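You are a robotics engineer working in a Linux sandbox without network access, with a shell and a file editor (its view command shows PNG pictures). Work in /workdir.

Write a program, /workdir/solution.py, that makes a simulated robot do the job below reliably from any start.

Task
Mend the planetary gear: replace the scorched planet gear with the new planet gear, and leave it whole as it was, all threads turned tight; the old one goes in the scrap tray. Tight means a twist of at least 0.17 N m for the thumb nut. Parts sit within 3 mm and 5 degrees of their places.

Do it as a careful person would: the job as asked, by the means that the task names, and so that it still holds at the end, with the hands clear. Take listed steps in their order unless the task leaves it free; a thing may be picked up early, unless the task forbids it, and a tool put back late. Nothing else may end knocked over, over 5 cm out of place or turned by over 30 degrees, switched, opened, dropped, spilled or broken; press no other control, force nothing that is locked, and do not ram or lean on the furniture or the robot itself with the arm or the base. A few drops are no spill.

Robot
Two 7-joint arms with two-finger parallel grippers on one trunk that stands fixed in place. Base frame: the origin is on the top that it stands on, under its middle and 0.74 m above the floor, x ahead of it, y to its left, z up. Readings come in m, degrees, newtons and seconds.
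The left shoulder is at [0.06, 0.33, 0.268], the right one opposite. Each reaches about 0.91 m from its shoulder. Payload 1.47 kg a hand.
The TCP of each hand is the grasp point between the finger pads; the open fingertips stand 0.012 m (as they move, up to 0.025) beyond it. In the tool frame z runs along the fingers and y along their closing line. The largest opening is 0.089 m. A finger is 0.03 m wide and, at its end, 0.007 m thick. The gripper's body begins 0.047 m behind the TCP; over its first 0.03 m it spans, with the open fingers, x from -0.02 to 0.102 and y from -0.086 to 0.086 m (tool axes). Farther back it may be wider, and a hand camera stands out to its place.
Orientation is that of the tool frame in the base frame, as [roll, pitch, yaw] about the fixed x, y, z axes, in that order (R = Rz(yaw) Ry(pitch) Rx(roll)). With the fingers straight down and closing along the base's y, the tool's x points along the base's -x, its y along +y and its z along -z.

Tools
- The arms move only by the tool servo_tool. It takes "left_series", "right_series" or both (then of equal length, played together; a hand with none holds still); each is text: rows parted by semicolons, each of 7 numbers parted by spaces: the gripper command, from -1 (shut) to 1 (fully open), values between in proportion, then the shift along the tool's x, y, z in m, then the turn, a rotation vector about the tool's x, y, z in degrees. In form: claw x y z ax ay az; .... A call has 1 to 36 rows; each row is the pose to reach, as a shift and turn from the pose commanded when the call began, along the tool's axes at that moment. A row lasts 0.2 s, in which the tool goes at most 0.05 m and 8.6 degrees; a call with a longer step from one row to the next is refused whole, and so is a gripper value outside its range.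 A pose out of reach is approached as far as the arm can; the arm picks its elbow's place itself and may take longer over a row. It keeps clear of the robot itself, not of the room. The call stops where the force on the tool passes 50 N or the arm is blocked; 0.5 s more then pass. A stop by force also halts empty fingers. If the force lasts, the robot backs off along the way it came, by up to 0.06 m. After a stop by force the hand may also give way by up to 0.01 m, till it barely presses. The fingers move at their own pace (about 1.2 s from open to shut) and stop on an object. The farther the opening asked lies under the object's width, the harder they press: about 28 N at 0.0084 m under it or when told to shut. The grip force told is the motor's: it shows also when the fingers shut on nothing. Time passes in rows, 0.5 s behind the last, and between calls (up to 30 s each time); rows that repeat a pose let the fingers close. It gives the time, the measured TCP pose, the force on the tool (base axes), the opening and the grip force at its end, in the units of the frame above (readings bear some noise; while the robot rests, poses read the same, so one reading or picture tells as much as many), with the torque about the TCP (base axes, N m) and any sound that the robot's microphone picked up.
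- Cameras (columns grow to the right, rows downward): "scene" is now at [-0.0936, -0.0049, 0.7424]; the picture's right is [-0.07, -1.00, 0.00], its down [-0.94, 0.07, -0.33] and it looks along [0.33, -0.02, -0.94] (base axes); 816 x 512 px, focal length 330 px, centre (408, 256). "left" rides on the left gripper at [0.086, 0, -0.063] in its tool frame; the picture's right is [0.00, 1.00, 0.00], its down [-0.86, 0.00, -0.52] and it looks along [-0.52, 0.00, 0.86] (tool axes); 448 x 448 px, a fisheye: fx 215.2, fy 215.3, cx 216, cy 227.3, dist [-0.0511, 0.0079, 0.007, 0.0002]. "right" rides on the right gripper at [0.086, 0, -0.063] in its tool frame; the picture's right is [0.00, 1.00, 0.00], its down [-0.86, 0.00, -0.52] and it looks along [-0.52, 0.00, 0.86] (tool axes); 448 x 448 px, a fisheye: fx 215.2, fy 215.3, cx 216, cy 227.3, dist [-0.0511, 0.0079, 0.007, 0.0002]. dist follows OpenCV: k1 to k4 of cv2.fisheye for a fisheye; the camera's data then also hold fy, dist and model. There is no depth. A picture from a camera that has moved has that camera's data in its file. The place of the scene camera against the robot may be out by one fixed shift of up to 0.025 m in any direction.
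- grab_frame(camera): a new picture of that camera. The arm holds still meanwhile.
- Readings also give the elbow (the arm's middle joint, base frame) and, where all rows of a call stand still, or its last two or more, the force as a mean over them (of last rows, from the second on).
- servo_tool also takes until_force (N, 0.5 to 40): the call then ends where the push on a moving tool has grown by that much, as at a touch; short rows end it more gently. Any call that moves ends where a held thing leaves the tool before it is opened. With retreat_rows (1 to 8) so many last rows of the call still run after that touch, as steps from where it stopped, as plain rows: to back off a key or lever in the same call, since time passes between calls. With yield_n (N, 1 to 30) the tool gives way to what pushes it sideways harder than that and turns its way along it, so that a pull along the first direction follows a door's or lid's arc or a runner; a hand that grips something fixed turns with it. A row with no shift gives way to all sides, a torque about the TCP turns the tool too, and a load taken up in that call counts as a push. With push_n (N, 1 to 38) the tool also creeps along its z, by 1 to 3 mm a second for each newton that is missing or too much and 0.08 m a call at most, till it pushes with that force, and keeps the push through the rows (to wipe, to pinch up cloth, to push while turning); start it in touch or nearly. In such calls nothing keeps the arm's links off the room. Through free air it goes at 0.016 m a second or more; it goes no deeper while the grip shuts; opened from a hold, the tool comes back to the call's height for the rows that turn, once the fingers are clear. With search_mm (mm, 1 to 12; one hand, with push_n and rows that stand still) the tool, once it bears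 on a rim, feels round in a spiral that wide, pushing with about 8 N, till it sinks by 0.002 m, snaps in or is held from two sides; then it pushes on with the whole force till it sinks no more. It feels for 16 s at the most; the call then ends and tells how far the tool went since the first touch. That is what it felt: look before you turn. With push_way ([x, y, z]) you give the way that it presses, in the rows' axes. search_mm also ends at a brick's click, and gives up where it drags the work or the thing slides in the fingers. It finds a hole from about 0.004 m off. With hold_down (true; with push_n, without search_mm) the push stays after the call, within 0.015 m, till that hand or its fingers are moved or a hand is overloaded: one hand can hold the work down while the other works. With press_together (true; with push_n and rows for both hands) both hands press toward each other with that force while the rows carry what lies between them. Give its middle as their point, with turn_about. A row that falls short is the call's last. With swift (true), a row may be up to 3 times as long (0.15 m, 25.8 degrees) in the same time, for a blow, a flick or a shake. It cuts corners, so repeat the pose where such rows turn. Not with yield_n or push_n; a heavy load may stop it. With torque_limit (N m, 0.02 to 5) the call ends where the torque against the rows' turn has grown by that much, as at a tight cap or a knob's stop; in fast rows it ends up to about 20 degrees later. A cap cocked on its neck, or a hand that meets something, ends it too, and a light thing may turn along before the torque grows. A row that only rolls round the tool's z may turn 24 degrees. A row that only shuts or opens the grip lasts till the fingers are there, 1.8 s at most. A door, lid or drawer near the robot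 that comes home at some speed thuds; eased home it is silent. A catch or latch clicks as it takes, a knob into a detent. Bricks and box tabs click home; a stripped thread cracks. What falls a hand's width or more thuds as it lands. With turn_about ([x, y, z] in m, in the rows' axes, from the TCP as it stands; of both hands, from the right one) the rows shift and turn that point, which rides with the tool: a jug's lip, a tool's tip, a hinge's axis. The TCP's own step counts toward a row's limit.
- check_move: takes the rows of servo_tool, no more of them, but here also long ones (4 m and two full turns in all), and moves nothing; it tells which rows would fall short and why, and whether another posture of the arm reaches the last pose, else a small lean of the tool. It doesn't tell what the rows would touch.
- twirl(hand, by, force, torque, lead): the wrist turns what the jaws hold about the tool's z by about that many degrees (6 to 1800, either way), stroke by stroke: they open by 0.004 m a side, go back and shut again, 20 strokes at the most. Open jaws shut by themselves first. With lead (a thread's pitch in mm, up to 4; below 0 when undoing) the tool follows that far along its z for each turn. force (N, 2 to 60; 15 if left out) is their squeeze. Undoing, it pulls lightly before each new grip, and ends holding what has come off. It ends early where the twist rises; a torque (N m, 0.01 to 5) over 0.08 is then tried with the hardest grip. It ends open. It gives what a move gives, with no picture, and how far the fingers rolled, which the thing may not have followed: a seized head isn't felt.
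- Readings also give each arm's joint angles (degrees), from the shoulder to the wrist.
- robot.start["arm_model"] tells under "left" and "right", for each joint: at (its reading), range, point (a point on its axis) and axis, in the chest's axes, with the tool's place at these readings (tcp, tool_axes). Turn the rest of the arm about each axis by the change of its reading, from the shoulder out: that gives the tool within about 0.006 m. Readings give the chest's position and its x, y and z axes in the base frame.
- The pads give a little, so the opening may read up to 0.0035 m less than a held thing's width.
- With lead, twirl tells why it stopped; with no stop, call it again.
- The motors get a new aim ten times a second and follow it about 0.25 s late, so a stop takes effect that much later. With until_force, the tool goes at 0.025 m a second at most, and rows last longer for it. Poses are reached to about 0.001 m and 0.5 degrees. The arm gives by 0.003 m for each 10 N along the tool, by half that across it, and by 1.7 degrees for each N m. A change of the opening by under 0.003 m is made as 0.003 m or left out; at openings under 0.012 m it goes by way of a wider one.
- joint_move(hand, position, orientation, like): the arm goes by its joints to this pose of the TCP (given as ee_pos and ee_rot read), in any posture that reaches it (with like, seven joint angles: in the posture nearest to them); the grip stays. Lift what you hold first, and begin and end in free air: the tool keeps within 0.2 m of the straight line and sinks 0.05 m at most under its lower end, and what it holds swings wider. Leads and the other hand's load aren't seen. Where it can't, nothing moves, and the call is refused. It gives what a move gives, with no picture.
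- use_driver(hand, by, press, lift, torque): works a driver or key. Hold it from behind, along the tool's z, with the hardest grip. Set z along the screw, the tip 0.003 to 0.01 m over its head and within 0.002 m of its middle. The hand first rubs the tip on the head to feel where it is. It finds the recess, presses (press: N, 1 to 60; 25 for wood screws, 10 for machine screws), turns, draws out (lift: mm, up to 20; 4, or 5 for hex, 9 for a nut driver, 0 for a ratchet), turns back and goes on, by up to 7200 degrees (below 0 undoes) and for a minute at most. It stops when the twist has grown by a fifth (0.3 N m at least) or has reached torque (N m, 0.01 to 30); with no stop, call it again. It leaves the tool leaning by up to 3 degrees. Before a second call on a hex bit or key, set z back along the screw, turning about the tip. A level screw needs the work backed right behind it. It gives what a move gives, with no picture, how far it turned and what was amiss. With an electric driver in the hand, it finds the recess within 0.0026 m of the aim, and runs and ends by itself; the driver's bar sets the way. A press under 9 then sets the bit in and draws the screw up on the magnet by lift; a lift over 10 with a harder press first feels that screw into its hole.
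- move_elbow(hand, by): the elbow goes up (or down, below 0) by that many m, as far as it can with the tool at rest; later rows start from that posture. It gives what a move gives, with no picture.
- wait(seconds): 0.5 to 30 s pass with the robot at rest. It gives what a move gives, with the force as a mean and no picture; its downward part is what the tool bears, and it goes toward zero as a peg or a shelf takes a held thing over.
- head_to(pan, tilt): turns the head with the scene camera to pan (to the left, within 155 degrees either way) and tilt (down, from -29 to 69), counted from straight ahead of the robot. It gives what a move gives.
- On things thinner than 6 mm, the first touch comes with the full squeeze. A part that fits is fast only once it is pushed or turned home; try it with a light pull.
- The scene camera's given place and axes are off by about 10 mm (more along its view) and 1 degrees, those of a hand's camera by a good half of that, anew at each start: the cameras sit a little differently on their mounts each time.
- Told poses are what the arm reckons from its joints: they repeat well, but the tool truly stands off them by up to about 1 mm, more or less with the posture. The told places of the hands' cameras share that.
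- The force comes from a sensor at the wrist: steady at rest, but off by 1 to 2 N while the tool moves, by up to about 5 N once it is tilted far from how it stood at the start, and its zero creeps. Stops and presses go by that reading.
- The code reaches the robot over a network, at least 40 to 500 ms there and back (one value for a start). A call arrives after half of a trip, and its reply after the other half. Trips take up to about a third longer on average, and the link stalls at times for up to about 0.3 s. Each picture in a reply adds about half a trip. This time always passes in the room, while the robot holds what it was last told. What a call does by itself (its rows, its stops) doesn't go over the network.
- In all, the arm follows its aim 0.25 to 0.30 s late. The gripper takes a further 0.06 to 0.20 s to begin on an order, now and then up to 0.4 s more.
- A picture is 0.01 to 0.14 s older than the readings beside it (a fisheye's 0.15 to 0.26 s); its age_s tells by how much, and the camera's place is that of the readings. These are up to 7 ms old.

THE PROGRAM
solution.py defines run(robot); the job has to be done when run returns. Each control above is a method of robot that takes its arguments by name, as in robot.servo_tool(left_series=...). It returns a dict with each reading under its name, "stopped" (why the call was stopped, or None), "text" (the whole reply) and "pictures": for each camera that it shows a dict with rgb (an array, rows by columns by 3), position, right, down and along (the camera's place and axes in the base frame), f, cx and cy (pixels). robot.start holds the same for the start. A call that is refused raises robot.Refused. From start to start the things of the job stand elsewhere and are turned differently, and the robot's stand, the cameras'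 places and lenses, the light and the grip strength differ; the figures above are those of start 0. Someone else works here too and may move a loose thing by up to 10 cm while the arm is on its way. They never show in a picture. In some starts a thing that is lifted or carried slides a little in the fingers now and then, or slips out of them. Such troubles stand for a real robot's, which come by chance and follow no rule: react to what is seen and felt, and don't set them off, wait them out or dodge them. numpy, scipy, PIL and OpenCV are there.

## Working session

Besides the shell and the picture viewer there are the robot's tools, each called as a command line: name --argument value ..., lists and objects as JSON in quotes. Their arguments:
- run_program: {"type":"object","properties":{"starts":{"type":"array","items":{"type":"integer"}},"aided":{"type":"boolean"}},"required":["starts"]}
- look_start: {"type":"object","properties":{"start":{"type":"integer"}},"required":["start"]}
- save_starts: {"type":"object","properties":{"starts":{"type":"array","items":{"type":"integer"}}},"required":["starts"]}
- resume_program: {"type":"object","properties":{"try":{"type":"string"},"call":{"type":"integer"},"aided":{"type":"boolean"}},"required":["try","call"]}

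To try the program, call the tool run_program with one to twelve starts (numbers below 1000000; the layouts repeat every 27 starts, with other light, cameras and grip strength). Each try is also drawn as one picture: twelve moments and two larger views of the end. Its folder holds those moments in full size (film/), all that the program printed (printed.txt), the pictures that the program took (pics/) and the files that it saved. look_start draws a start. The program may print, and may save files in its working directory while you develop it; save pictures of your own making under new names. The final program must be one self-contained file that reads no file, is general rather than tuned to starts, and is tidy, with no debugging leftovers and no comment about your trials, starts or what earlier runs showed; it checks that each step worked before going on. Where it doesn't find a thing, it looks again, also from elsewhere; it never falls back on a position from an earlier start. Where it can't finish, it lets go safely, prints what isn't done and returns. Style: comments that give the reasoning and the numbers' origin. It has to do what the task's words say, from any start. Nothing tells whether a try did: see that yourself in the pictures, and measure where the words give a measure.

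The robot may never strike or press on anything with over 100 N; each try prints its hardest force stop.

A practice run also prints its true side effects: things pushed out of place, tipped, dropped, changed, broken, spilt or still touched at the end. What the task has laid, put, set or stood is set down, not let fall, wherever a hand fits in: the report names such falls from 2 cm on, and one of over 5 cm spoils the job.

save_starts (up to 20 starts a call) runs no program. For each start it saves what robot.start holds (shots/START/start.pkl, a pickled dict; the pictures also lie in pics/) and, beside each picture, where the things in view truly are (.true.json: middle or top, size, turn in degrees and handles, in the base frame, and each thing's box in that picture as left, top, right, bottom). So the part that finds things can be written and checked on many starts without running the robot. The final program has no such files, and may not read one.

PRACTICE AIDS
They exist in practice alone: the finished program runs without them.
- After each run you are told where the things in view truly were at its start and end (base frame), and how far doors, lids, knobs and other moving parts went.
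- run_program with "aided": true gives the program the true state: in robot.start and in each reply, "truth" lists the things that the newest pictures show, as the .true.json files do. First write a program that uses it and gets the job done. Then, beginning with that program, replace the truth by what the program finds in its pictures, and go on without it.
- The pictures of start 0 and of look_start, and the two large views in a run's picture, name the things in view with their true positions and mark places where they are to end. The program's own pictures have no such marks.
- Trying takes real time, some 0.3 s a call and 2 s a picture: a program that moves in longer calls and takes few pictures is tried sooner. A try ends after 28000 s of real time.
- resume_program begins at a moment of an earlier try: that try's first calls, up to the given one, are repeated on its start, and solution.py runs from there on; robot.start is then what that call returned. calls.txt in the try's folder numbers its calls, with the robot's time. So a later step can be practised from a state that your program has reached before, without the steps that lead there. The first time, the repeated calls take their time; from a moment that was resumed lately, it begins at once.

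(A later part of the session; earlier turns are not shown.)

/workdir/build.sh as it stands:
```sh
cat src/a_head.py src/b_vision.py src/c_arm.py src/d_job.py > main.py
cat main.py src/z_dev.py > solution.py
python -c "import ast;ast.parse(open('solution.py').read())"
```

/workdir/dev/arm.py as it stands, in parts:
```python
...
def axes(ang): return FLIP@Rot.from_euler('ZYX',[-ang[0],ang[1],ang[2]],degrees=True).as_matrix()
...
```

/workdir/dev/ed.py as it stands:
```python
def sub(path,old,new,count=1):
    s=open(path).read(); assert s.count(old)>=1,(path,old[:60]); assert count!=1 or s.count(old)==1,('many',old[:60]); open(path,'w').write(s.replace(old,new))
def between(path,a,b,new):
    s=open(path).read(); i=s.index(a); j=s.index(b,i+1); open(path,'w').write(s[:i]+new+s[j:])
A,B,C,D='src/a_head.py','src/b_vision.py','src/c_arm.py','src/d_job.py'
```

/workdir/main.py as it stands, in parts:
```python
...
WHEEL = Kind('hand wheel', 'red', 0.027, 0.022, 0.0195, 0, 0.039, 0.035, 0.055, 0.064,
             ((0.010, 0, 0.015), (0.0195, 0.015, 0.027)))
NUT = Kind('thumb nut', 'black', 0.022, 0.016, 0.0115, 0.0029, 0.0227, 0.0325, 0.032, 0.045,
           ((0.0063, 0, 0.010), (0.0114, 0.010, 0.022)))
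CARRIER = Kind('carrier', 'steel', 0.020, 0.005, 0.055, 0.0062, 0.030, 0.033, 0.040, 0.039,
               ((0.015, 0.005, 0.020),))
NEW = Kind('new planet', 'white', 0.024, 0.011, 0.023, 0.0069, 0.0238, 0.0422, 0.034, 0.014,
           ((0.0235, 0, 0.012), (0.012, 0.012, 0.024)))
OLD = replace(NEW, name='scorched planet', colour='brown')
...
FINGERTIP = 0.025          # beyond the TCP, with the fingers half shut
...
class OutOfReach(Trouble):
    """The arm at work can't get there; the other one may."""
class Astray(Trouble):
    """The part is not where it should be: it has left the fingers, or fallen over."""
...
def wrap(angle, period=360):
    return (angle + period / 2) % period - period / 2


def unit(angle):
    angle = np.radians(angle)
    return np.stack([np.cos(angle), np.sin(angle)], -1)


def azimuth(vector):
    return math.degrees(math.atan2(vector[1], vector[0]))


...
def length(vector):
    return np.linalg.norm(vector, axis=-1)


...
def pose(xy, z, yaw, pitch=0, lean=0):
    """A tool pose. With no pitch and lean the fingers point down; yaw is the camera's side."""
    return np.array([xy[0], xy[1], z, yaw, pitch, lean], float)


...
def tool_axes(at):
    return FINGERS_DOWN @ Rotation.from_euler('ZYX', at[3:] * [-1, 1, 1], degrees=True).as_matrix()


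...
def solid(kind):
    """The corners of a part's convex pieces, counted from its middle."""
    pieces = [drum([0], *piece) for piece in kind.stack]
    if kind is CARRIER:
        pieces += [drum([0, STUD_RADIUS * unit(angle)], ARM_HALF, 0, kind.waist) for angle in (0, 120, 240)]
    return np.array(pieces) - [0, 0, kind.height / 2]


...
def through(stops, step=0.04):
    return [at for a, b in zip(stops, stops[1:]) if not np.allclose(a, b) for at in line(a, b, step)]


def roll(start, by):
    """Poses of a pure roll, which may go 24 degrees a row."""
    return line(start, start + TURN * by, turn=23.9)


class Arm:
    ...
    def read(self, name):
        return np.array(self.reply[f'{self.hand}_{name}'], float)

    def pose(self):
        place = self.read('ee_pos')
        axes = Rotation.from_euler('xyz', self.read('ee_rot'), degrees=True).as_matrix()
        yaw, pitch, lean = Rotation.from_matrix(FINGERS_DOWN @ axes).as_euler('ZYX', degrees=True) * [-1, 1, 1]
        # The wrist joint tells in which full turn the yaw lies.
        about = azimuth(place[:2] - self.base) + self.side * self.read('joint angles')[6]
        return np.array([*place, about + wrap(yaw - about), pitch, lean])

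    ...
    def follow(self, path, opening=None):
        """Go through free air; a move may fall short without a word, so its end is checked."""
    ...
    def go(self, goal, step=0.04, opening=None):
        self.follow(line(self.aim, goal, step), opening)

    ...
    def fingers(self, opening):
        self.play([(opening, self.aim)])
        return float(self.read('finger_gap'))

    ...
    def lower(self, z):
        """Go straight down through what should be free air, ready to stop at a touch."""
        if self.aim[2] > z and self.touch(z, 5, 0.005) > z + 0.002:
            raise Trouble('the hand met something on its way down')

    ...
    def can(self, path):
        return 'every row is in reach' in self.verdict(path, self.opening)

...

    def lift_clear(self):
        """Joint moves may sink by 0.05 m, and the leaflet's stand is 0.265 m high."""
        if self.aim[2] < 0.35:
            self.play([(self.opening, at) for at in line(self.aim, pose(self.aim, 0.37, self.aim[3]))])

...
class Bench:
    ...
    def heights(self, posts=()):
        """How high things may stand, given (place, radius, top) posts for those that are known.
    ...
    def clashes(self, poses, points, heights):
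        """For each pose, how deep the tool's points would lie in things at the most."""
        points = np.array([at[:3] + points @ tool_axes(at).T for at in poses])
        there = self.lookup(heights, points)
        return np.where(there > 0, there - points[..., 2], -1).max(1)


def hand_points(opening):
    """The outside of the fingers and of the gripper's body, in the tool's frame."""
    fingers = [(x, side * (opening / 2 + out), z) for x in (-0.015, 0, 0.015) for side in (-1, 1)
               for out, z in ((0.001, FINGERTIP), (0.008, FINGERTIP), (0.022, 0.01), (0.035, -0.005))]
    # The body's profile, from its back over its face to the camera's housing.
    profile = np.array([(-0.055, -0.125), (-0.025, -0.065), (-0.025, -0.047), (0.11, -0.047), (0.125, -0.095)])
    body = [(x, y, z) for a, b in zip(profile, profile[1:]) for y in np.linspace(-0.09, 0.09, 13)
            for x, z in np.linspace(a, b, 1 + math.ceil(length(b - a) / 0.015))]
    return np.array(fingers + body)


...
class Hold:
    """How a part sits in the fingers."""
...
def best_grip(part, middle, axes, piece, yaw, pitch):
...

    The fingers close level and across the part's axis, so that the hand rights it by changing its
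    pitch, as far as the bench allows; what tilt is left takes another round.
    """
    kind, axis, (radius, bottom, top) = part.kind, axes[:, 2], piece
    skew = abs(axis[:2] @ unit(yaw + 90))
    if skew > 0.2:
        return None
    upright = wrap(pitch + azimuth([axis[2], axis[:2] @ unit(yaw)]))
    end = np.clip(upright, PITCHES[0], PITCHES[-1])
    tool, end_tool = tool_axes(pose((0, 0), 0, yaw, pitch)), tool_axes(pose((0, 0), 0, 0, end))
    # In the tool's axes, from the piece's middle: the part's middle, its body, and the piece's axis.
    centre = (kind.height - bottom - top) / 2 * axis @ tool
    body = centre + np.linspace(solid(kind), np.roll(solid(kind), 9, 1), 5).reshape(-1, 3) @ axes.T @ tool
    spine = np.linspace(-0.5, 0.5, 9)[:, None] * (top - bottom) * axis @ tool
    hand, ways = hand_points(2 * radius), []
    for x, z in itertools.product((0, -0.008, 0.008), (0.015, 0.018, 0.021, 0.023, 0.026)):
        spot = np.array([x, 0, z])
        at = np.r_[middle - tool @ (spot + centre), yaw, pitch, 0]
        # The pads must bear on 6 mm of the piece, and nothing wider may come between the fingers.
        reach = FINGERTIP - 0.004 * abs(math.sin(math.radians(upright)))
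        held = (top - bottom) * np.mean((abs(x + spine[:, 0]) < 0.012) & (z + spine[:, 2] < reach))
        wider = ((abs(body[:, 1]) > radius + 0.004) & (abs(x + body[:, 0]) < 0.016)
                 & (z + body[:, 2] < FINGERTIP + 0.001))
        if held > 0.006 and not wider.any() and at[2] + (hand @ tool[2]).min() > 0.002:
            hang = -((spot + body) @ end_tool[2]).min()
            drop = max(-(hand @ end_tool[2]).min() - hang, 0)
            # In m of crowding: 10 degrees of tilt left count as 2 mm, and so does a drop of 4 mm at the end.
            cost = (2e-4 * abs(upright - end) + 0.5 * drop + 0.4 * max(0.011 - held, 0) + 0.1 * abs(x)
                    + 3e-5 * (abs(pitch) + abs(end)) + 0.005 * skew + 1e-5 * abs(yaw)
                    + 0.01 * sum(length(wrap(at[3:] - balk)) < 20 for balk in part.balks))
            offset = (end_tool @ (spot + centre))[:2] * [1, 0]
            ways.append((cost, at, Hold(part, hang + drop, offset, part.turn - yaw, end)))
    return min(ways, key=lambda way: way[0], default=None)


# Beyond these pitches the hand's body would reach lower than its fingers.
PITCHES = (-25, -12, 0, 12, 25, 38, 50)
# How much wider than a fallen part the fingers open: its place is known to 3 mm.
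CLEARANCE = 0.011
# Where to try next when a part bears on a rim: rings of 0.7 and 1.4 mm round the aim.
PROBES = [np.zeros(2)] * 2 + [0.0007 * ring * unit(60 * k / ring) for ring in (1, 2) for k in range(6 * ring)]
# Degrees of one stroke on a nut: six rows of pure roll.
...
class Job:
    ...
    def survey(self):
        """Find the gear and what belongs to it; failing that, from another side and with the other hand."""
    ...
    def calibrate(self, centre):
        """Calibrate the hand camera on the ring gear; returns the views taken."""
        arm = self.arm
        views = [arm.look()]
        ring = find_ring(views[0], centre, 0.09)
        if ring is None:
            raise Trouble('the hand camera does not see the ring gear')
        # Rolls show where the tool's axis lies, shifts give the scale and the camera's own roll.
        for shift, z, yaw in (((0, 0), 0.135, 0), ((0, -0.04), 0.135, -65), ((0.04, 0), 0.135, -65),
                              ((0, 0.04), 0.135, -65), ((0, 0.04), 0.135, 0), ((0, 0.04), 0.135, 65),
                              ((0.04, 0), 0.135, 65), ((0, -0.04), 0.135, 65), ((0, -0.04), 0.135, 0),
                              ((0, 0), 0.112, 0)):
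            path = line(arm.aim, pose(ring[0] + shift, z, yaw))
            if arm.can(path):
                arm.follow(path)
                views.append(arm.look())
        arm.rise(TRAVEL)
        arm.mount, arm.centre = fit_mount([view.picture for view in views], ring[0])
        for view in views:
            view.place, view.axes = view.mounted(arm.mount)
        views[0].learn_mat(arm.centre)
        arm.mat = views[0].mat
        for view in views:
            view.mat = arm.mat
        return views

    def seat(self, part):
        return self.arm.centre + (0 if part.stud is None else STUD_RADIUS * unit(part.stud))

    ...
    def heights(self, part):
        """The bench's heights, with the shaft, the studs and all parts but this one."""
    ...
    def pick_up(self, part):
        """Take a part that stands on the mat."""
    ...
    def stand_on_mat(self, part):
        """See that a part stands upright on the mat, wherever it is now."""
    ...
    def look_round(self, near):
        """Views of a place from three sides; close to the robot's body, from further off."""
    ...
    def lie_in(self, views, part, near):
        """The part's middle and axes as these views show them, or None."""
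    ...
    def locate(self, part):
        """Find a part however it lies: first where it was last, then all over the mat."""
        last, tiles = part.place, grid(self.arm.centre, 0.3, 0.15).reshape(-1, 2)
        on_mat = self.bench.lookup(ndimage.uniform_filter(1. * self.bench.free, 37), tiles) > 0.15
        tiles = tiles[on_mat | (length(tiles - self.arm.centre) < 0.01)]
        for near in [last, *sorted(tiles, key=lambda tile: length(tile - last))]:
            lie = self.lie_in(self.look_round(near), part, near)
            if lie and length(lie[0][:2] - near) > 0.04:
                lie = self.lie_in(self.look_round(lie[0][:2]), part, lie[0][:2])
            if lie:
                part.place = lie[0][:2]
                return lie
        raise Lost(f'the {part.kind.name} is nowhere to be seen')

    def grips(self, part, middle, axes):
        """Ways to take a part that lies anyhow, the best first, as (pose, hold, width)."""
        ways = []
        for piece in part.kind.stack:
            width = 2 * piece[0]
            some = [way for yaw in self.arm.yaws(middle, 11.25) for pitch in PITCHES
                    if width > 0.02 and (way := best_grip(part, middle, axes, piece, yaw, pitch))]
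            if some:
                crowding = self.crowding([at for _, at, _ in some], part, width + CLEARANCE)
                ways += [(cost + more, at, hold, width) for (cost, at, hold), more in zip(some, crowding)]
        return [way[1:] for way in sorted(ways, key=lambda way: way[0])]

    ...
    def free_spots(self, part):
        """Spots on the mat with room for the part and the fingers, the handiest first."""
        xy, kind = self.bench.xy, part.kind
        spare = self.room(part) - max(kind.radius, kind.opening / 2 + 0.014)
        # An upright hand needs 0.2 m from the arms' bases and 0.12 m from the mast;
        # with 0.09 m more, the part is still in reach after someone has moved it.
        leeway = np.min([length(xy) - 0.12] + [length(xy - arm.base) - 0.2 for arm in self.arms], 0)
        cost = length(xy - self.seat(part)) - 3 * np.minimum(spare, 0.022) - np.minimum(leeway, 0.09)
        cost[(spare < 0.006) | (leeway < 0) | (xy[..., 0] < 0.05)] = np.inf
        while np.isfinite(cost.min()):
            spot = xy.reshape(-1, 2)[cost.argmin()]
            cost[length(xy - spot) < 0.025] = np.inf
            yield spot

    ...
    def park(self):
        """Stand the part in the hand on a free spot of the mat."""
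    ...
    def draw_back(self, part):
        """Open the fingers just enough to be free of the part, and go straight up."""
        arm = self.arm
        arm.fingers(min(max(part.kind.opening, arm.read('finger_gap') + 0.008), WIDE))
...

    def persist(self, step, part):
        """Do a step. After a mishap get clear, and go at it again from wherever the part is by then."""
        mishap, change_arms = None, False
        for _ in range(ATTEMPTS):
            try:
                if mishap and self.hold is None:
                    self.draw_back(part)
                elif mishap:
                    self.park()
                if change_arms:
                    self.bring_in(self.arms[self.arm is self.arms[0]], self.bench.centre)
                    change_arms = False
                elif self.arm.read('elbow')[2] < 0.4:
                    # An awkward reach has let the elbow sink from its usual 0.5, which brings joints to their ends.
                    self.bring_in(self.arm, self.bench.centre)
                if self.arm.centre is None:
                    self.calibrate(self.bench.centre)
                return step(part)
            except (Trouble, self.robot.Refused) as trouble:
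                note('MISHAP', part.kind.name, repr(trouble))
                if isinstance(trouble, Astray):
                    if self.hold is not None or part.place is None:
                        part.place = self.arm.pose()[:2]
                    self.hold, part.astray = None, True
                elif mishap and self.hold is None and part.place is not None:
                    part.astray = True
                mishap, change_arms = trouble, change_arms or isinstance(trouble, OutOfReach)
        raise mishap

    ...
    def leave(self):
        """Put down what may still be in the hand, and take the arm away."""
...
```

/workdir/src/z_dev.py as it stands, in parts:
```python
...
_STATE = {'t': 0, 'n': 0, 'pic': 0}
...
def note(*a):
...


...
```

```bash
cd /workdir && python - <<'E'
import sys; sys.path.insert(0,'dev')
from ed import *
sub(C,'''    def lift_clear(self):
''','''    def tangled(self):
        """An awkward reach lets the elbow sink from its usual 0.5, or flips the wrist; joints then meet their ends."""
        twist, bend = self.read('joint angles')[4:6]
        return self.read('elbow')[2] < 0.4 or abs(twist) > 90 or bend < 0

    def lift_clear(self):
''')
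sub(D,'''                elif self.arm.read('elbow')[2] < 0.4:
                    # An awkward reach has let the elbow sink from its usual 0.5, which brings joints to their ends.
''','''                elif self.arm.tangled():
''')
sub(C,'''    # The body's profile, from its back over its face to the camera's housing.
    profile = np.array([(-0.055, -0.125), (-0.025, -0.065), (-0.025, -0.047), (0.11, -0.047), (0.125, -0.095)])
''','''    # The body's profile, from the wrist over its back and face to the camera's housing.
    profile = np.array([(-0.06, -0.25), (-0.055, -0.125), (-0.025, -0.065), (-0.025, -0.047), (0.11, -0.047),
                        (0.125, -0.095)])
''')
between(D,'''    upright = wrap(pitch + azimuth''','''# How much wider than a fallen''','''    upright = wrap(pitch + azimuth([axis[2], axis[:2] @ unit(yaw)]))
    tool = tool_axes(pose((0, 0), 0, yaw, pitch))
    ends = {end: tool_axes(pose((0, 0), 0, 0, end)) for end in np.clip(upright, END_PITCHES, PITCHES[-1])}
    # In the tool's axes, from the piece's middle: the part's middle, its body, and the piece's axis.
    centre = (kind.height - bottom - top) / 2 * axis @ tool
    body = centre + np.linspace(solid(kind), np.roll(solid(kind), 9, 1), 5).reshape(-1, 3) @ axes.T @ tool
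    spine = np.linspace(-0.5, 0.5, 9)[:, None] * (top - bottom) * axis @ tool
    hand, ways = hand_points(2 * radius), []
    for x, z, end in itertools.product((0, -0.008, 0.008), (0.015, 0.018, 0.021, 0.023, 0.026), ends):
        spot = np.array([x, 0, z])
        at = np.r_[middle - tool @ (spot + centre), yaw, pitch, 0]
        # The pads must bear on 6 mm of the piece, and nothing wider may come between the fingers.
        reach = FINGERTIP - 0.004 * abs(math.sin(math.radians(upright)))
        held = (top - bottom) * np.mean((abs(x + spine[:, 0]) < 0.012) & (z + spine[:, 2] < reach))
        wider = ((abs(body[:, 1]) > radius + 0.004) & (abs(x + body[:, 0]) < 0.016)
                 & (z + body[:, 2] < FINGERTIP + 0.001))
        if held > 0.006 and not wider.any() and at[2] + (hand @ tool[2]).min() > 0.002:
            hang = -((spot + body) @ ends[end][2]).min()
            drop = max(-(hand @ ends[end][2]).min() - hang, 0)
            # In m of crowding: 10 degrees of tilt left count as 2 mm, and so does a drop of 3 mm at the end.
            cost = (2e-4 * abs(upright - end) + 0.7 * drop + 0.4 * max(0.011 - held, 0) + 0.1 * abs(x)
                    + 3e-5 * (abs(pitch) + abs(end)) + 0.005 * skew + 1e-5 * abs(yaw)
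                    + 0.01 * sum(length(wrap(at[3:] - balk)) < 20 for balk in part.balks))
            offset = (ends[end] @ (spot + centre))[:2] * [1, 0]
            ways.append((cost, at, Hold(part, hang + drop, offset, part.turn - yaw, end)))
    return min(ways, key=lambda way: way[0], default=None)


# Beyond these pitches the hand's body would reach lower than its fingers.
PITCHES = (-25, -12, 0, 12, 25, 38, 50, 60)
# Setting down, a part that hangs low leaves room for more. An upturned planet needs that,
# as it falls back onto its hub unless it is turned by over 80 degrees at one go.
END_PITCHES = (-25, -42)
''')
sub(D,'''                ways += [(cost + more,''','''                # Past the 5 mm to spare the hand would bump into something, which no righting makes up for.
                crowding += 3 * (crowding - 0.005).clip(0)
                ways += [(cost + more,''')
sub(D,'''        arm = self.arm
        # A part may have slid by 4 mm in the fingers, and a perched one sits up to 6 mm high in them.
        arm.lower(at[2] + 0.008)
''','''        arm = self.arm
        # A part may have slid by 4 mm in the fingers, and a perched one sits up to 6 mm high in them.
        # One that is held aslant may have swung as well.
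        arm.lower(at[2] + 0.008 + 0.0004 * abs(self.hold.pitch))
''')
sub(D,'''        cost = length(xy - self.seat(part)) - 3 * np.minimum(spare, 0.022) - np.minimum(leeway, 0.09)
''','''        # What is put down aslant may topple, and wants more room.
        plenty = 0.022 + 0.0006 * abs(self.hold.pitch)
        cost = length(xy - self.seat(part)) - 3 * np.minimum(spare, plenty) - np.minimum(leeway, 0.09)
''')
sub(D,'''            lie = self.lie_in(self.look_round(near), part, near)
''','''            views = self.look_round(near)
            if near is last and len(views) < 2 and not part.shunned:
                part.shunned = True
                raise OutOfReach(f'the hand cannot look round the {part.kind.name}')
            lie = self.lie_in(views, part, near)
''') if 0 else None
E
cat > dev/toss.py <<'E'


# dev only: toss a loose part about and get it back on its foot
_locate0 = Job.locate
_NAMES = {WHEEL: 'hand wheel', NUT: 'thumb nut', CARRIER: 'planet carrier', OLD: 'scorched planet gear', NEW: 'planet gear'}
def _truth(job, part):
    others = [m for k, m in job.others(part) if k is part.kind]
    if part.kind is NEW and job.old.place is None: pass
    return [(np.array(t['centre']), t['tilt']) for t in job.arm.reply.get('truth', []) if t['name'] == _NAMES[part.kind]
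            and all(length(np.array(t['centre']) - o) > 0.006 for o in others)]
def _locate(self, part):
    try:
        return _locate0(self, part)
    finally:
        note('TRUE', _truth(self, part))
Job.locate = _locate
_lie0 = Job.lie_in
def _lie(self, views, part, near):
    pickle.dump(dict(name=part.kind.name, near=near, truth=_truth(self, part), pic=_STATE['pic'], others=[(k.name, m) for k, m in self.others(part)],
                     bench=(self.bench.xy[0, 0], self.bench.heights().astype(np.float32), self.bench.off_plate.astype(np.float32), self.bench.corners, self.tray, self.carrier.turn),
                     views=[(v.picture, v.place, v.axes, v.mat, v.clear.copy()) for v in views]), _LIES)
    _LIES.flush()
    return _lie0(self, views, part, near)
Job.lie_in = _lie
_LIES = open('lies.pkl', 'wb')


def run(robot):
    job = Job(robot)
    rng = np.random.default_rng(SEED + int(abs(robot.start['pictures']['scene']['position'][0]) * 1e7) % 100000)
    job.survey()
    if STRIP:
        for part in (job.wheel, *job.nuts, job.carrier)[:STRIP]:
            job.persist(job.stand_on_mat, part)
    for name in TOSSES:
        part = {'new': job.new, 'wheel': job.wheel, 'nut': job.nuts[0], 'carrier': job.carrier}[name]
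        job.persist(lambda part: (job.stand_on_mat(part), job.pick_up(part)), part)
        arm = job.arm
        room = job.room(part)
        ok = (room > 0.03) & (length(job.bench.xy - arm.centre) < 0.19) & (job.bench.xy[..., 0] > 0.13) & (abs(job.bench.xy[..., 1]) < 0.17)
        spots = job.bench.xy[ok]
        for _ in range(40):
            xy = spots[rng.integers(len(spots))]
            at = pose(xy, HEIGHT, rng.uniform(-100, 100), rng.uniform(*TILT))
            if job.bench.clashes([at], hand_points(0.04), job.heights(part))[0] > -0.02:
                continue
            path = through([arm.aim, pose(arm.aim, 0.15, *arm.aim[3:]), pose(at, 0.15, at[3]), pose(at, 0.15, *at[3:]), at])
            if arm.can(path):
                break
        else:
            note('NO TOSS')
            job.park()
            continue
        try:
            arm.follow(path)
        except Trouble as e:
            note('toss trouble', repr(e))
        note('TOSS', part.kind.name, at)
        arm.fingers(0.07)
        robot.wait(seconds=1.5)
        job.hold, part.place, part.astray = None, xy, True
        job.draw_back(part)
        t0 = _STATE['t']
        try:
            job.persist(job.stand_on_mat, part)
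            note('RIGHTED', _STATE['t'] - t0, _truth(job, part))
        except Exception as e:
            note('FAILED', repr(e))
            break
    job.leave()
E
cat > dev/toss.sh <<'E'
#!/bin/sh
sh build.sh; (cat main.py; echo; echo "import pickle"; echo "$1"; cat dev/toss.py src/z_dev.py) > solution.py; python -c "import ast;ast.parse(open('solution.py').read())"
E
sh dev/toss.sh "SEED=1; STRIP=0; TOSSES=['new']*4; HEIGHT=0.10; TILT=(60,85)"; python dev/final.py; awk 'length>120' main.py
```

```text
never called run
1686 lines
```

run_program --starts '[62,32,37,44,50,41]' --aided true

```text
start 62: the program ran to its end; ended at 478 s after 350 calls; force stops 0; side effects: none; picture: runs/031_start62/film.png
truly, at the start (base frame, m): ring gear middle [0.155, 0.035, 0.022], turned 0.0 degrees; planet gear middle [0.2, 0.035, 0.026], turned 10.0 degrees; planet gear middle [0.132, 0.074, 0.026], turned 130.0 degrees; planet gear middle [0.182, -0.222, 0.012], turned 122.0 degrees; sun gear middle [0.155, 0.035, 0.045], turned 0.0 degrees; planet carrier middle [0.166, 0.035, 0.049], turned -90.0 degrees; thumb nut middle [0.2, 0.035, 0.056], turned -90.0 degrees; thumb nut middle [0.133, 0.074, 0.056], turned -90.0 degrees; thumb nut middle [0.132, -0.004, 0.056], turned -90.0 degrees; hand wheel middle [0.155, 0.035, 0.078], turned 0.0 degrees; scorched planet gear middle [0.133, -0.004, 0.026], turned -110.0 degrees; scrap top [0.015, -0.151, 0.004], turned 177.0 degrees; leaflet middle [0.368, 0.099, 0.133], turned -88.0 degrees
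truly, at the end (base frame, m): ring gear middle [0.155, 0.035, 0.022], turned 0.0 degrees; planet gear middle [0.2, 0.035, 0.026], turned 10.0 degrees; planet gear middle [0.132, 0.074, 0.026], turned 130.0 degrees; planet gear middle [0.191, -0.105, 0.012], turned -60.0 degrees; sun gear middle [0.155, 0.035, 0.045], turned 0.0 degrees; planet carrier middle [0.166, 0.035, 0.049], turned -90.0 degrees; thumb nut middle [0.2, 0.035, 0.056], turned -90.0 degrees; thumb nut middle [0.133, 0.074, 0.056], turned -90.0 degrees; thumb nut middle [0.132, -0.004, 0.056], turned -90.0 degrees; hand wheel middle [0.155, 0.035, 0.078], turned 0.0 degrees; scorched planet gear middle [0.133, -0.004, 0.026], turned -110.0 degrees; scrap top [0.015, -0.151, 0.004], turned 177.0 degrees; leaflet middle [0.419, -0.935, 0.133], turned -90.0 degrees; vacuum gauge middle [0.21, -0.81, 0.018], turned -90.0 degrees; wheel middle [0.094, 0.86, 0.025], turned 0.0 degrees; spacer middle [0.105, 0.79, 0.027], turned -90.0 degrees

start 32: the program ran to its end; ended at 571 s after 307 calls; force stops 0; side effects: none; picture: runs/031_start32/film.png
truly, at the start (base frame, m): ring gear middle [0.145, -0.085, 0.022], turned -180.0 degrees; planet gear middle [0.1, -0.085, 0.026], turned -170.0 degrees; planet gear middle [0.168, -0.124, 0.026], turned -50.0 degrees; planet gear middle [0.18, 0.079, 0.012], turned 97.0 degrees; sun gear middle [0.145, -0.085, 0.045], turned -180.0 degrees; planet carrier middle [0.134, -0.085, 0.049], turned 90.0 degrees; thumb nut middle [0.1, -0.085, 0.056], turned 90.0 degrees; thumb nut middle [0.167, -0.124, 0.056], turned 90.0 degrees; thumb nut middle [0.168, -0.046, 0.056], turned 90.0 degrees; hand wheel middle [0.145, -0.085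, 0.078], turned -180.0 degrees; scorched planet gear middle [0.167, -0.046, 0.026], turned 70.0 degrees; scrap top [0.22, 0.19, 0.004], turned 90.0 degrees; scrap tray middle [0.22, 0.19, 0.012], turned 90.0 degrees
truly, at the end (base frame, m): ring gear middle [0.145, -0.085, 0.022], turned -180.0 degrees; planet gear middle [0.1, -0.085, 0.026], turned -170.0 degrees; planet gear middle [0.168, -0.124, 0.026], turned -50.0 degrees; planet gear middle [0.2, 0.056, 0.012], turned -23.0 degrees; sun gear middle [0.145, -0.085, 0.045], turned -180.0 degrees; planet carrier middle [0.134, -0.085, 0.049], turned 90.0 degrees; thumb nut middle [0.1, -0.085, 0.056], turned 90.0 degrees; thumb nut middle [0.167, -0.124, 0.056], turned 90.0 degrees; thumb nut middle [0.168, -0.046, 0.056], turned 90.0 degrees; hand wheel middle [0.145, -0.085, 0.078], turned -180.0 degrees; scorched planet gear middle [0.167, -0.046, 0.026], turned 70.0 degrees; scrap top [0.22, 0.19, 0.004], turned 90.0 degrees; wheel middle [0.206, -0.91, 0.025], turned 180.0 degrees; spacer middle [0.195, -0.84, 0.027], turned 90.0 degrees; spacer middle [0.195, -0.8, 0.027], turned 90.0 degrees; spacer middle [0.195, -0.76, 0.027], turned 90.0 degrees

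start 37: the program ran to its end; ended at 441 s after 304 calls; force stops 0; side effects: none; picture: runs/031_start37/film.png
truly, at the start (base frame, m): ring gear middle [0.145, 0.015, 0.022], turned -180.0 degrees; planet gear middle [0.1, 0.015, 0.026], turned -170.0 degrees; planet gear middle [0.168, -0.024, 0.026], turned -50.0 degrees; planet gear middle [0.292, 0.029, 0.012], turned 80.0 degrees; sun gear middle [0.145, 0.015, 0.045], turned -180.0 degrees; planet carrier middle [0.134, 0.015, 0.049], turned 90.0 degrees; thumb nut middle [0.1, 0.015, 0.056], turned 90.0 degrees; thumb nut middle [0.167, -0.024, 0.056], turned 90.0 degrees; thumb nut middle [0.168, 0.054, 0.056], turned 90.0 degrees; hand wheel middle [0.145, 0.015, 0.078], turned -180.0 degrees; scorched planet gear middle [0.167, 0.054, 0.026], turned 70.0 degrees; scrap top [0.175, 0.186, 0.004], turned -78.0 degrees; scrap tray middle [0.175, 0.186, 0.012], turned -78.0 degrees
truly, at the end (base frame, m): ring gear middle [0.145, 0.015, 0.022], turned -180.0 degrees; planet gear middle [0.1, 0.015, 0.026], turned -170.0 degrees; planet gear middle [0.168, -0.024, 0.026], turned -50.0 degrees; planet gear middle [0.286, 0.075, 0.012], turned 74.0 degrees; sun gear middle [0.145, 0.015, 0.045], turned -180.0 degrees; planet carrier middle [0.134, 0.015, 0.049], turned 90.0 degrees; thumb nut middle [0.1, 0.015, 0.056], turned 90.0 degrees; thumb nut middle [0.167, -0.024, 0.056], turned 90.0 degrees; thumb nut middle [0.168, 0.054, 0.056], turned 90.0 degrees; hand wheel middle [0.145, 0.015, 0.078], turned -180.0 degrees; scorched planet gear middle [0.167, 0.054, 0.026], turned 70.0 degrees; scrap top [0.175, 0.186, 0.004], turned -78.0 degrees; wheel middle [0.206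, -0.81, 0.025], turned 180.0 degrees; robot chassis middle [0.152, -0.945, 0.03], turned 90.0 degrees; adapter disc middle [0.29, 0.85, 0.007], turned 110.0 degrees; spacer middle [0.195, -0.74, 0.027], turned 90.0 degrees

start 44: the program ran to its end; ended at 492 s after 291 calls; force stops 0; side effects: none; picture: runs/031_start44/film.png
truly, at the start (base frame, m): ring gear middle [0.155, 0.035, 0.022], turned 0.0 degrees; planet gear middle [0.2, 0.035, 0.026], turned 10.0 degrees; planet gear middle [0.132, 0.074, 0.026], turned 130.0 degrees; planet gear middle [0.149, -0.116, 0.012], turned 21.0 degrees; sun gear middle [0.155, 0.035, 0.045], turned 0.0 degrees; planet carrier middle [0.166, 0.035, 0.049], turned -90.0 degrees; thumb nut middle [0.2, 0.035, 0.056], turned -90.0 degrees; thumb nut middle [0.133, 0.074, 0.056], turned -90.0 degrees; thumb nut middle [0.132, -0.004, 0.056], turned -90.0 degrees; hand wheel middle [0.155, 0.035, 0.078], turned 0.0 degrees; scorched planet gear middle [0.133, -0.004, 0.026], turned -110.0 degrees; scrap top [0.042, -0.148, 0.004], turned 97.0 degrees; leaflet middle [0.444, 0.158, 0.133], turned -71.0 degrees
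truly, at the end (base frame, m): ring gear middle [0.155, 0.035, 0.022], turned 0.0 degrees; planet gear middle [0.2, 0.035, 0.026], turned 10.0 degrees; planet gear middle [0.132, 0.074, 0.026], turned 130.0 degrees; planet gear middle [0.192, -0.106, 0.012], turned -60.0 degrees; sun gear middle [0.155, 0.035, 0.045], turned 0.0 degrees; planet carrier middle [0.166, 0.035, 0.049], turned -90.0 degrees; thumb nut middle [0.2, 0.035, 0.056], turned -90.0 degrees; thumb nut middle [0.133, 0.074, 0.056], turned -90.0 degrees; thumb nut middle [0.132, -0.004, 0.056], turned -90.0 degrees; hand wheel middle [0.155, 0.035, 0.078], turned 0.0 degrees; scorched planet gear middle [0.133, -0.004, 0.026], turned -110.0 degrees; scrap top [0.042, -0.148, 0.004], turned 97.0 degrees; leaflet middle [0.419, -0.935, 0.133], turned -90.0 degrees; vacuum gauge middle [0.21, -0.81, 0.018], turned -90.0 degrees; gauge stand middle [0.21, -0.81, 0.005], turned -90.0 degrees; leaflet middle [0.449, 0.995, 0.133], turned -90.0 degrees

start 50: the program ran to its end; ended at 409 s after 286 calls; force stops 0; side effects: none; picture: runs/031_start50/film.png
truly, at the start (base frame, m): ring gear middle [0.155, 0.035, 0.022], turned 0.0 degrees; planet gear middle [0.2, 0.035, 0.026], turned 10.0 degrees; planet gear middle [0.133, 0.074, 0.026], turned 130.0 degrees; planet gear middle [0.007, 0.165, 0.012], turned -62.0 degrees; sun gear middle [0.155, 0.035, 0.045], turned 0.0 degrees; planet carrier middle [0.166, 0.035, 0.049], turned -90.0 degrees; thumb nut middle [0.2, 0.035, 0.056], turned -90.0 degrees; thumb nut middle [0.133, 0.074, 0.056], turned -90.0 degrees; thumb nut middle [0.132, -0.004, 0.056], turned -90.0 degrees; hand wheel middle [0.155, 0.035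, 0.078], turned 0.0 degrees; scorched planet gear middle [0.132, -0.004, 0.026], turned -110.0 degrees; scrap top [0.15, -0.195, 0.004], turned 81.0 degrees; leaflet middle [0.448, 0.159, 0.133], turned -93.0 degrees; scrap tray middle [0.15, -0.195, 0.012], turned 81.0 degrees
truly, at the end (base frame, m): ring gear middle [0.155, 0.035, 0.022], turned 0.0 degrees; planet gear middle [0.2, 0.035, 0.026], turned 10.0 degrees; planet gear middle [0.133, 0.074, 0.026], turned 130.0 degrees; planet gear middle [0.248, -0.109, 0.012], turned 1.0 degrees; sun gear middle [0.155, 0.035, 0.045], turned 0.0 degrees; planet carrier middle [0.166, 0.035, 0.049], turned -90.0 degrees; thumb nut middle [0.2, 0.035, 0.056], turned -90.0 degrees; thumb nut middle [0.133, 0.074, 0.056], turned -90.0 degrees; thumb nut middle [0.132, -0.004, 0.056], turned -90.0 degrees; hand wheel middle [0.155, 0.035, 0.078], turned 0.0 degrees; scorched planet gear middle [0.132, -0.004, 0.026], turned -110.0 degrees; scrap top [0.15, -0.195, 0.004], turned 81.0 degrees; leaflet middle [0.418, -0.935, 0.133], turned -90.0 degrees; vacuum gauge middle [0.21, -0.81, 0.018], turned -90.0 degrees; wheel middle [0.095, 0.86, 0.025], turned 0.0 degrees; spacer middle [0.105, 0.79, 0.027], turned -90.0 degrees

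start 41: the program ran to its end; ended at 533 s after 394 calls; force stops 0; side effects: none; picture: runs/031_start41/film.png
truly, at the start (base frame, m): ring gear middle [0.145, 0.065, 0.022], turned -180.0 degrees; planet gear middle [0.1, 0.065, 0.026], turned -170.0 degrees; planet gear middle [0.168, 0.026, 0.026], turned -50.0 degrees; planet gear middle [0.283, 0.182, 0.012], turned -72.0 degrees; sun gear middle [0.145, 0.065, 0.045], turned -180.0 degrees; planet carrier middle [0.134, 0.065, 0.049], turned 90.0 degrees; thumb nut middle [0.1, 0.065, 0.056], turned 90.0 degrees; thumb nut middle [0.167, 0.026, 0.056], turned 90.0 degrees; thumb nut middle [0.168, 0.104, 0.056], turned 90.0 degrees; hand wheel middle [0.145, 0.065, 0.078], turned -180.0 degrees; scorched planet gear middle [0.167, 0.104, 0.026], turned 70.0 degrees; scrap top [0.22, 0.34, 0.004], turned 90.0 degrees; scrap tray middle [0.22, 0.34, 0.012], turned 90.0 degrees
truly, at the end (base frame, m): ring gear middle [0.145, 0.065, 0.022], turned -180.0 degrees; planet gear middle [0.1, 0.065, 0.026], turned -170.0 degrees; planet gear middle [0.168, 0.026, 0.026], turned -50.0 degrees; planet gear middle [0.284, 0.105, 0.012], turned -174.0 degrees; sun gear middle [0.145, 0.065, 0.045], turned -180.0 degrees; planet carrier middle [0.134, 0.065, 0.049], turned 90.0 degrees; thumb nut middle [0.1, 0.065, 0.056], turned 90.0 degrees; thumb nut middle [0.167, 0.026, 0.056], turned 90.0 degrees; thumb nut middle [0.168, 0.104, 0.056], turned 90.0 degrees; hand wheel middle [0.145, 0.065, 0.078], turned -180.0 degrees; scorched planet gear middle [0.167, 0.104, 0.026], turned 70.0 degrees; scrap top [0.22, 0.34, 0.004], turned 90.0 degrees; robot chassis middle [0.152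, -0.895, 0.03], turned 90.0 degrees; vacuum gauge middle [0.09, 0.91, 0.018], turned 90.0 degrees; gripper plate middle [0.185, 0.84, 0.024], turned 94.0 degrees; wheel middle [0.206, -0.76, 0.025], turned 180.0 degrees
```

```bash
cd /workdir && cat > dev/tsum.sh <<'E'
#!/bin/sh
for d in runs/$1; do echo "== $d"; grep -h "TOSS\|FALLEN\|TRUE\|grip \|MISHAP\|set down\|RIGHTED\|FAILED\|CRASH\|STOPPED" $d/log.txt | sed 's/^ *[0-9]*s c[0-9]* //; s/new planet //; s/hand wheel //; s/thumb nut //; s/0\.0000/0/g; s/\(\.[0-9][0-9][0-9]\)[0-9]/\1/g; s/Astray(.the is not seen to stand where it was put.)/notseen/' | awk '{p=$1; $1=""; if ($2=="TOSS") printf "\n%s TOSS",p; else if ($2=="FALLEN") printf "\n  %s%s",p,$0; else printf " |%s",$0} END{print ""}' | cut -c1-260; done
E
sh dev/tsum.sh '031_*'
```

```text
== runs/031_start32

p15 TOSS | TRUE (([0.295 -0.157 0.012], 0))
  p18 FALLEN [0.295 -0.156 0.014] [0 0 1.0] | grip [0.295 -0.156 0.041 0 0 0] 0.039 [0 0] 0 0.024 | set down 0.002 True | RIGHTED 50.300 (([0.201 0.059 0.012], 0))
p23 TOSS | TRUE (([0.228 0.160 0.025], 24))
  p29 FALLEN [0.229 0.159 0.026] [-0.001 0.411 0.9] | grip [0.229 0.169 0.054 -90.0 0 0] 0.042 [-0.002 0] -24.318 0.024 | set down 0.000 True | MISHAP Astray('the new planet is not seen to stand where it was put') | TRUE (([0.200 0.063 0.012], 0))
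  p33 FALLEN [0.201 0.063 0.014] [0 0 1.0] | grip [0.201 0.063 0.041 0 0 0] 0.039 [0 0] 0 0.024 | set down 0.002 True | RIGHTED 131.600 (([0.224 0.052 0.012], 0))
p38 TOSS | TRUE (([0.188 0.080 0.012], 0))
  p41 FALLEN [0.189 0.080 0.014] [0 0 1.0] | grip [0.189 0.080 0.041 0 0 0] 0.039 [0 0] 0 0.024 | set down 0.002 True | RIGHTED 48.800 (([0.204 0.052 0.012], 0))
p46 TOSS | TRUE (([0.218 0.105 0.012], 0))
  p52 FALLEN [0.219 0.104 0.014] [0.003 0.087 1.0] | grip [0.219 0.104 0.043 -90.0 0 0] 0.041 [-0.002 -0] -4.993 0.024 | set down 0.004 True | RIGHTED 79.200 (([0.200 0.056 0.012], 0))
== runs/031_start37

p15 TOSS | TRUE (([0.152 -0.115 0.012], 0))
  p18 FALLEN [0.153 -0.115 0.014] [0.087 0.003 1.0] | grip [0.153 -0.115 0.043 0 0 0] 0.041 [0.002 -0] 4.993 0.024 | set down 0.004 True | RIGHTED 41.400 (([0.286 0.055 0.012], 0))
p23 TOSS | TRUE (([0.328 -0.031 0.012], 0))
  p26 FALLEN [0.328 -0.030 0.014] [0 0 1.0] | grip [0.328 -0.030 0.041 135.0 0 0] 0.039 [0 0] 0 0.024 | set down 0.002 True | RIGHTED 39.100 (([0.286 0.075 0.012], 0))
p31 TOSS | TRUE (([0.308 -0.077 0.012], 180))
  p37 FALLEN [0.307 -0.076 0.013] [-0.170 0.030 -1.0] | grip [0.299 -0.090 0.027 56.2 60.0 0] 0.038 [-0.017 0] -42.000 0.047 | STOPPED servo_tool stopped in row 6 (right hand): the held thing left the tool; the commanded pose is now the measured one | MISHAP A
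  p43 FALLEN [0.268 -0.156 0.014] [0 0 1.0] | grip [0.268 -0.156 0.029 0 0 0] 0.027 [0 0] 0 0.047 | set down -0.000 True | RIGHTED 117.000 (([0.285 0.079 0.012], 0))
p48 TOSS | TRUE (([0.316 -0.057 0.012], 0))
  p51 FALLEN [0.317 -0.056 0.014] [0 0 1.0] | grip [0.317 -0.056 0.041 -90.0 0 0] 0.039 [0 0] 0 0.024 | set down 0.002 True | RIGHTED 44.900 (([0.286 0.075 0.012], 0))
== runs/031_start41

p15 TOSS | TRUE (([0.287 0.122 0.012], 0))
  p21 FALLEN [0.287 0.121 0.014] [0.087 0 1.0] | grip [0.287 0.121 0.029 0 0 0] 0.026 [0.001 0] 5.000 0.047 | set down 0.004 True | RIGHTED 57.900 (([0.287 0.069 0.012], 0))
p26 TOSS | TRUE (([0.273 0.067 0.012], 180))
  p32 FALLEN [0.272 0.066 0.013] [-0.173 -0.015 -1.0] | grip [0.266 0.066 0.035 0 25.0 0] 0.038 [-0.017 -0] -42.000 0.047 | set down 0.000 True | MISHAP Astray('the new planet is not seen to stand where it was put') | TRUE (([0.306 0.083 0.012], 180))
  p36 FALLEN [0.306 0.083 0.014] [0 0 -1.0] | grip [0.304 0.089 0.033 112.5 -25.0 0] 0.031 [0.019 -0] 60 0.047 | set down 0.002 True | MISHAP Astray('the new planet is not seen to stand where it was put') | TRUE (([0.286 0.200 0.025], 90))
  p40 FALLEN [0.286 0.199 0.026] [0.001 1.0 -0.001] | grip [0.286 0.208 0.038 90.0 -25.0 0] 0.025 [0.012 -0] 60 0.047 | set down -0.001 True | MISHAP Astray('the new planet is not seen to stand where it was put') | TRUE (([0.285 0.205 0.012], 0))
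  p44 FALLEN [0.285 0.204 0.014] [0.087 0 1.0] | grip [0.285 0.204 0.029 0 0 0] 0.026 [0.001 0] 5.000 0.047 | set down 0.003 True | RIGHTED 199.800 (([0.288 0.105 0.012], 0))
p49 TOSS | TRUE (([0.346 0.017 0.012], 0))
  p52 FALLEN [0.347 0.016 0.013] [0.003 -0.087 1.0] | grip [0.347 0.016 0.042 180.0 0 0] 0.043 [-0.000 -0] -0.218 0.024 | set down -0.000 True | RIGHTED 44.400 (([0.287 0.125 0.012], 0))
p57 TOSS | TRUE (([0.314 0.059 0.012], 0))
  p60 FALLEN [0.314 0.058 0.014] [0.087 0 1.0] | grip [0.315 0.058 0.043 -90.0 0 0] 0.043 [-0 -0] 0 0.024 | set down 0.000 True | RIGHTED 42.200 (([0.284 0.105 0.012], 0))
== runs/031_start44

p15 TOSS | TRUE (([0.285 0.028 0.012], 0))
  p18 FALLEN [0.285 0.027 0.014] [0.086 -0.015 1.0] | grip [0.284 0.027 0.029 0 0 0] 0.027 [0.001 -0] 4.949 0.047 | set down 0.002 True | RIGHTED 49.700 (([0.195 -0.109 0.012], 0))
p23 TOSS | TRUE (([0.288 0.149 0.012], 0))
  p26 FALLEN [0.288 0.148 0.014] [0.086 0.015 1.0] | grip [0.287 0.148 0.029 0 0 0] 0.027 [0.001 0] 4.949 0.047 | set down 0.003 True | RIGHTED 50.900 (([0.228 -0.110 0.012], 0))
p31 TOSS | TRUE (([0.318 0.115 0.012], 0))
  p34 FALLEN [0.318 0.114 0.014] [0.083 0.082 1.0] | grip [0.317 0.113 0.029 11.2 0 0] 0.028 [0.002 0] 5.627 0.047 | MISHAP Trouble('the hand met something on its way down') | TRUE (([0.318 0.115 0.012], 0))
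  p37 FALLEN [0.318 0.114 0.014] [0.172 -0.015 1.0] | grip [0.323 0.113 0.040 -11.2 -12.0 0] 0.039 [-0.000 -0] -2.070 0.024 | MISHAP Trouble('the hand met something on its way down') | TRUE (([0.318 0.115 0.012], 0))
  p40 FALLEN [0.317 0.114 0.014] [0 0 1.0] | grip [0.317 0.114 0.041 33.8 0 0] 0.039 [0 0] 0 0.024 | set down 0.002 True | RIGHTED 110.900 (([0.191 -0.105 0.012], 0))
p45 TOSS | TRUE (([0.309 0.056 0.012], 0))
  p48 FALLEN [0.309 0.054 0.014] [0 0 1.0] | grip [0.309 0.054 0.029 0 0 0] 0.027 [0 0] 0 0.047 | set down 0.002 True | RIGHTED 47.900 (([0.192 -0.106 0.012], 0))
== runs/031_start50

p15 TOSS | TRUE (([0.257 -0.087 0.012], 0))
  p18 FALLEN [0.257 -0.085 0.014] [0.087 -0.003 1.0] | grip [0.256 -0.085 0.029 -33.8 0 0] 0.028 [0.001 0] 4.276 0.047 | set down 0.002 True | RIGHTED 43.800 (([0.248 -0.113 0.012], 0))
p23 TOSS | TRUE (([0.291 -0.114 0.012], 0))
  p26 FALLEN [0.291 -0.112 0.014] [0.087 0 1.0] | grip [0.290 -0.112 0.029 0 0 0] 0.026 [0.001 0] 5.000 0.047 | set down 0.003 True | RIGHTED 38.200 (([0.243 -0.109 0.012], 0))
p31 TOSS | TRUE (([0.264 0.201 0.012], 0))
  p37 FALLEN [0.264 0.202 0.014] [0.170 -0.030 1.0] | grip [0.263 0.202 0.029 0 0 0] 0.027 [0.003 -0] 9.838 0.047 | set down 0.005 True | RIGHTED 61.500 (([0.251 -0.109 0.012], 0))
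p42 TOSS | TRUE (([0.312 0.028 0.012], 0))
  p45 FALLEN [0.312 0.028 0.014] [0.086 0.071 1.0] | grip [0.311 0.027 0.029 0 0 0] 0.028 [0.001 0] 4.964 0.047 | MISHAP Trouble('the hand met something on its way down') | TRUE (([0.312 0.028 0.012], 0))
  p48 FALLEN [0.312 0.028 0.014] [0.080 -0.112 1.0] | grip [0.312 0.027 0.042 -33.8 0 0] 0.041 [0.003 0] 7.464 0.024 | set down 0.003 True | RIGHTED 67.900 (([0.248 -0.109 0.012], 0))
== runs/031_start62

p15 TOSS | TRUE (([0.177 -0.146 0.012], 0))
  p18 FALLEN [0.177 -0.144 0.014] [0 0 1.0] | grip [0.177 -0.144 0.029 0 0 0] 0.027 [0 0] 0 0.047 | set down 0.002 True | RIGHTED 38.600 (([0.187 -0.101 0.012], 0))
p23 TOSS | TRUE (([0.248 -0.096 0.012], 0))
  p26 FALLEN [0.248 -0.094 0.015] [0 0 1.0] | grip [0.248 -0.094 0.042 0 0 0] 0.039 [0 0] 0 0.024 | MISHAP Trouble('the hand met something on its way down') | TRUE (([0.248 -0.096 0.012], 0))
  p29 FALLEN [0.248 -0.094 0.014] [0.087 0.003 1.0] | grip [0.249 -0.094 0.043 22.5 0 0] 0.041 [0.001 0] 4.698 0.024 | MISHAP Trouble('the hand met something on its way down') | TRUE (([0.248 -0.096 0.012], 0))
  p32 FALLEN [0.248 -0.094 0.014] [0 0 1.0] | grip [0.248 -0.094 0.041 -22.5 0 0] 0.039 [0 0] 0 0.024 | set down 0.002 True | RIGHTED 88.800 (([0.167 -0.101 0.012], 0))
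p37 TOSS | TRUE (([0.239 0.179 0.012], 0))
  p40 FALLEN [0.238 0.181 0.014] [0.087 0 1.0] | grip [0.238 0.181 0.029 0 0 0] 0.026 [0.001 0] 5.000 0.047 | MISHAP Trouble('the hand met something on its way down') | TRUE (([0.239 0.179 0.012], 0))
  p43 FALLEN [0.238 0.181 0.014] [0.087 -0.003 1.0] | grip [0.239 0.181 0.043 -22.5 0 0] 0.041 [0.001 -0] 4.698 0.024 | MISHAP Astray('the fingers are empty') | TRUE (([0.239 0.179 0.012], 0))
  p46 FALLEN [0.238 0.180 0.014] [0.084 -0.026 1.0] | grip [0.239 0.179 0.043 22.5 0 0] 0.042 [0.001 0] 3.898 0.024 | MISHAP Trouble('the hand met something on its way down') | TRUE (([0.239 0.179 0.012], 0))
  p49 FALLEN [0.238 0.180 0.014] [0.084 -0.026 1.0] | grip [0.238 0.180 0.029 -180.0 0 0] 0.027 [-0.001 0] -4.843 0.047 | set down 0.003 True | RIGHTED 128.500 (([0.200 -0.109 0.012], 0))
p54 TOSS | TRUE (([0.238 -0.131 0.012], 0))
  p57 FALLEN [0.237 -0.129 0.014] [-0.087 0.003 1.0] | grip [0.238 -0.130 0.029 0 0 0] 0.027 [-0.001 0] -4.993 0.047 | set down 0.004 True | RIGHTED 36.000 (([0.191 -0.105 0.012], 0))
```

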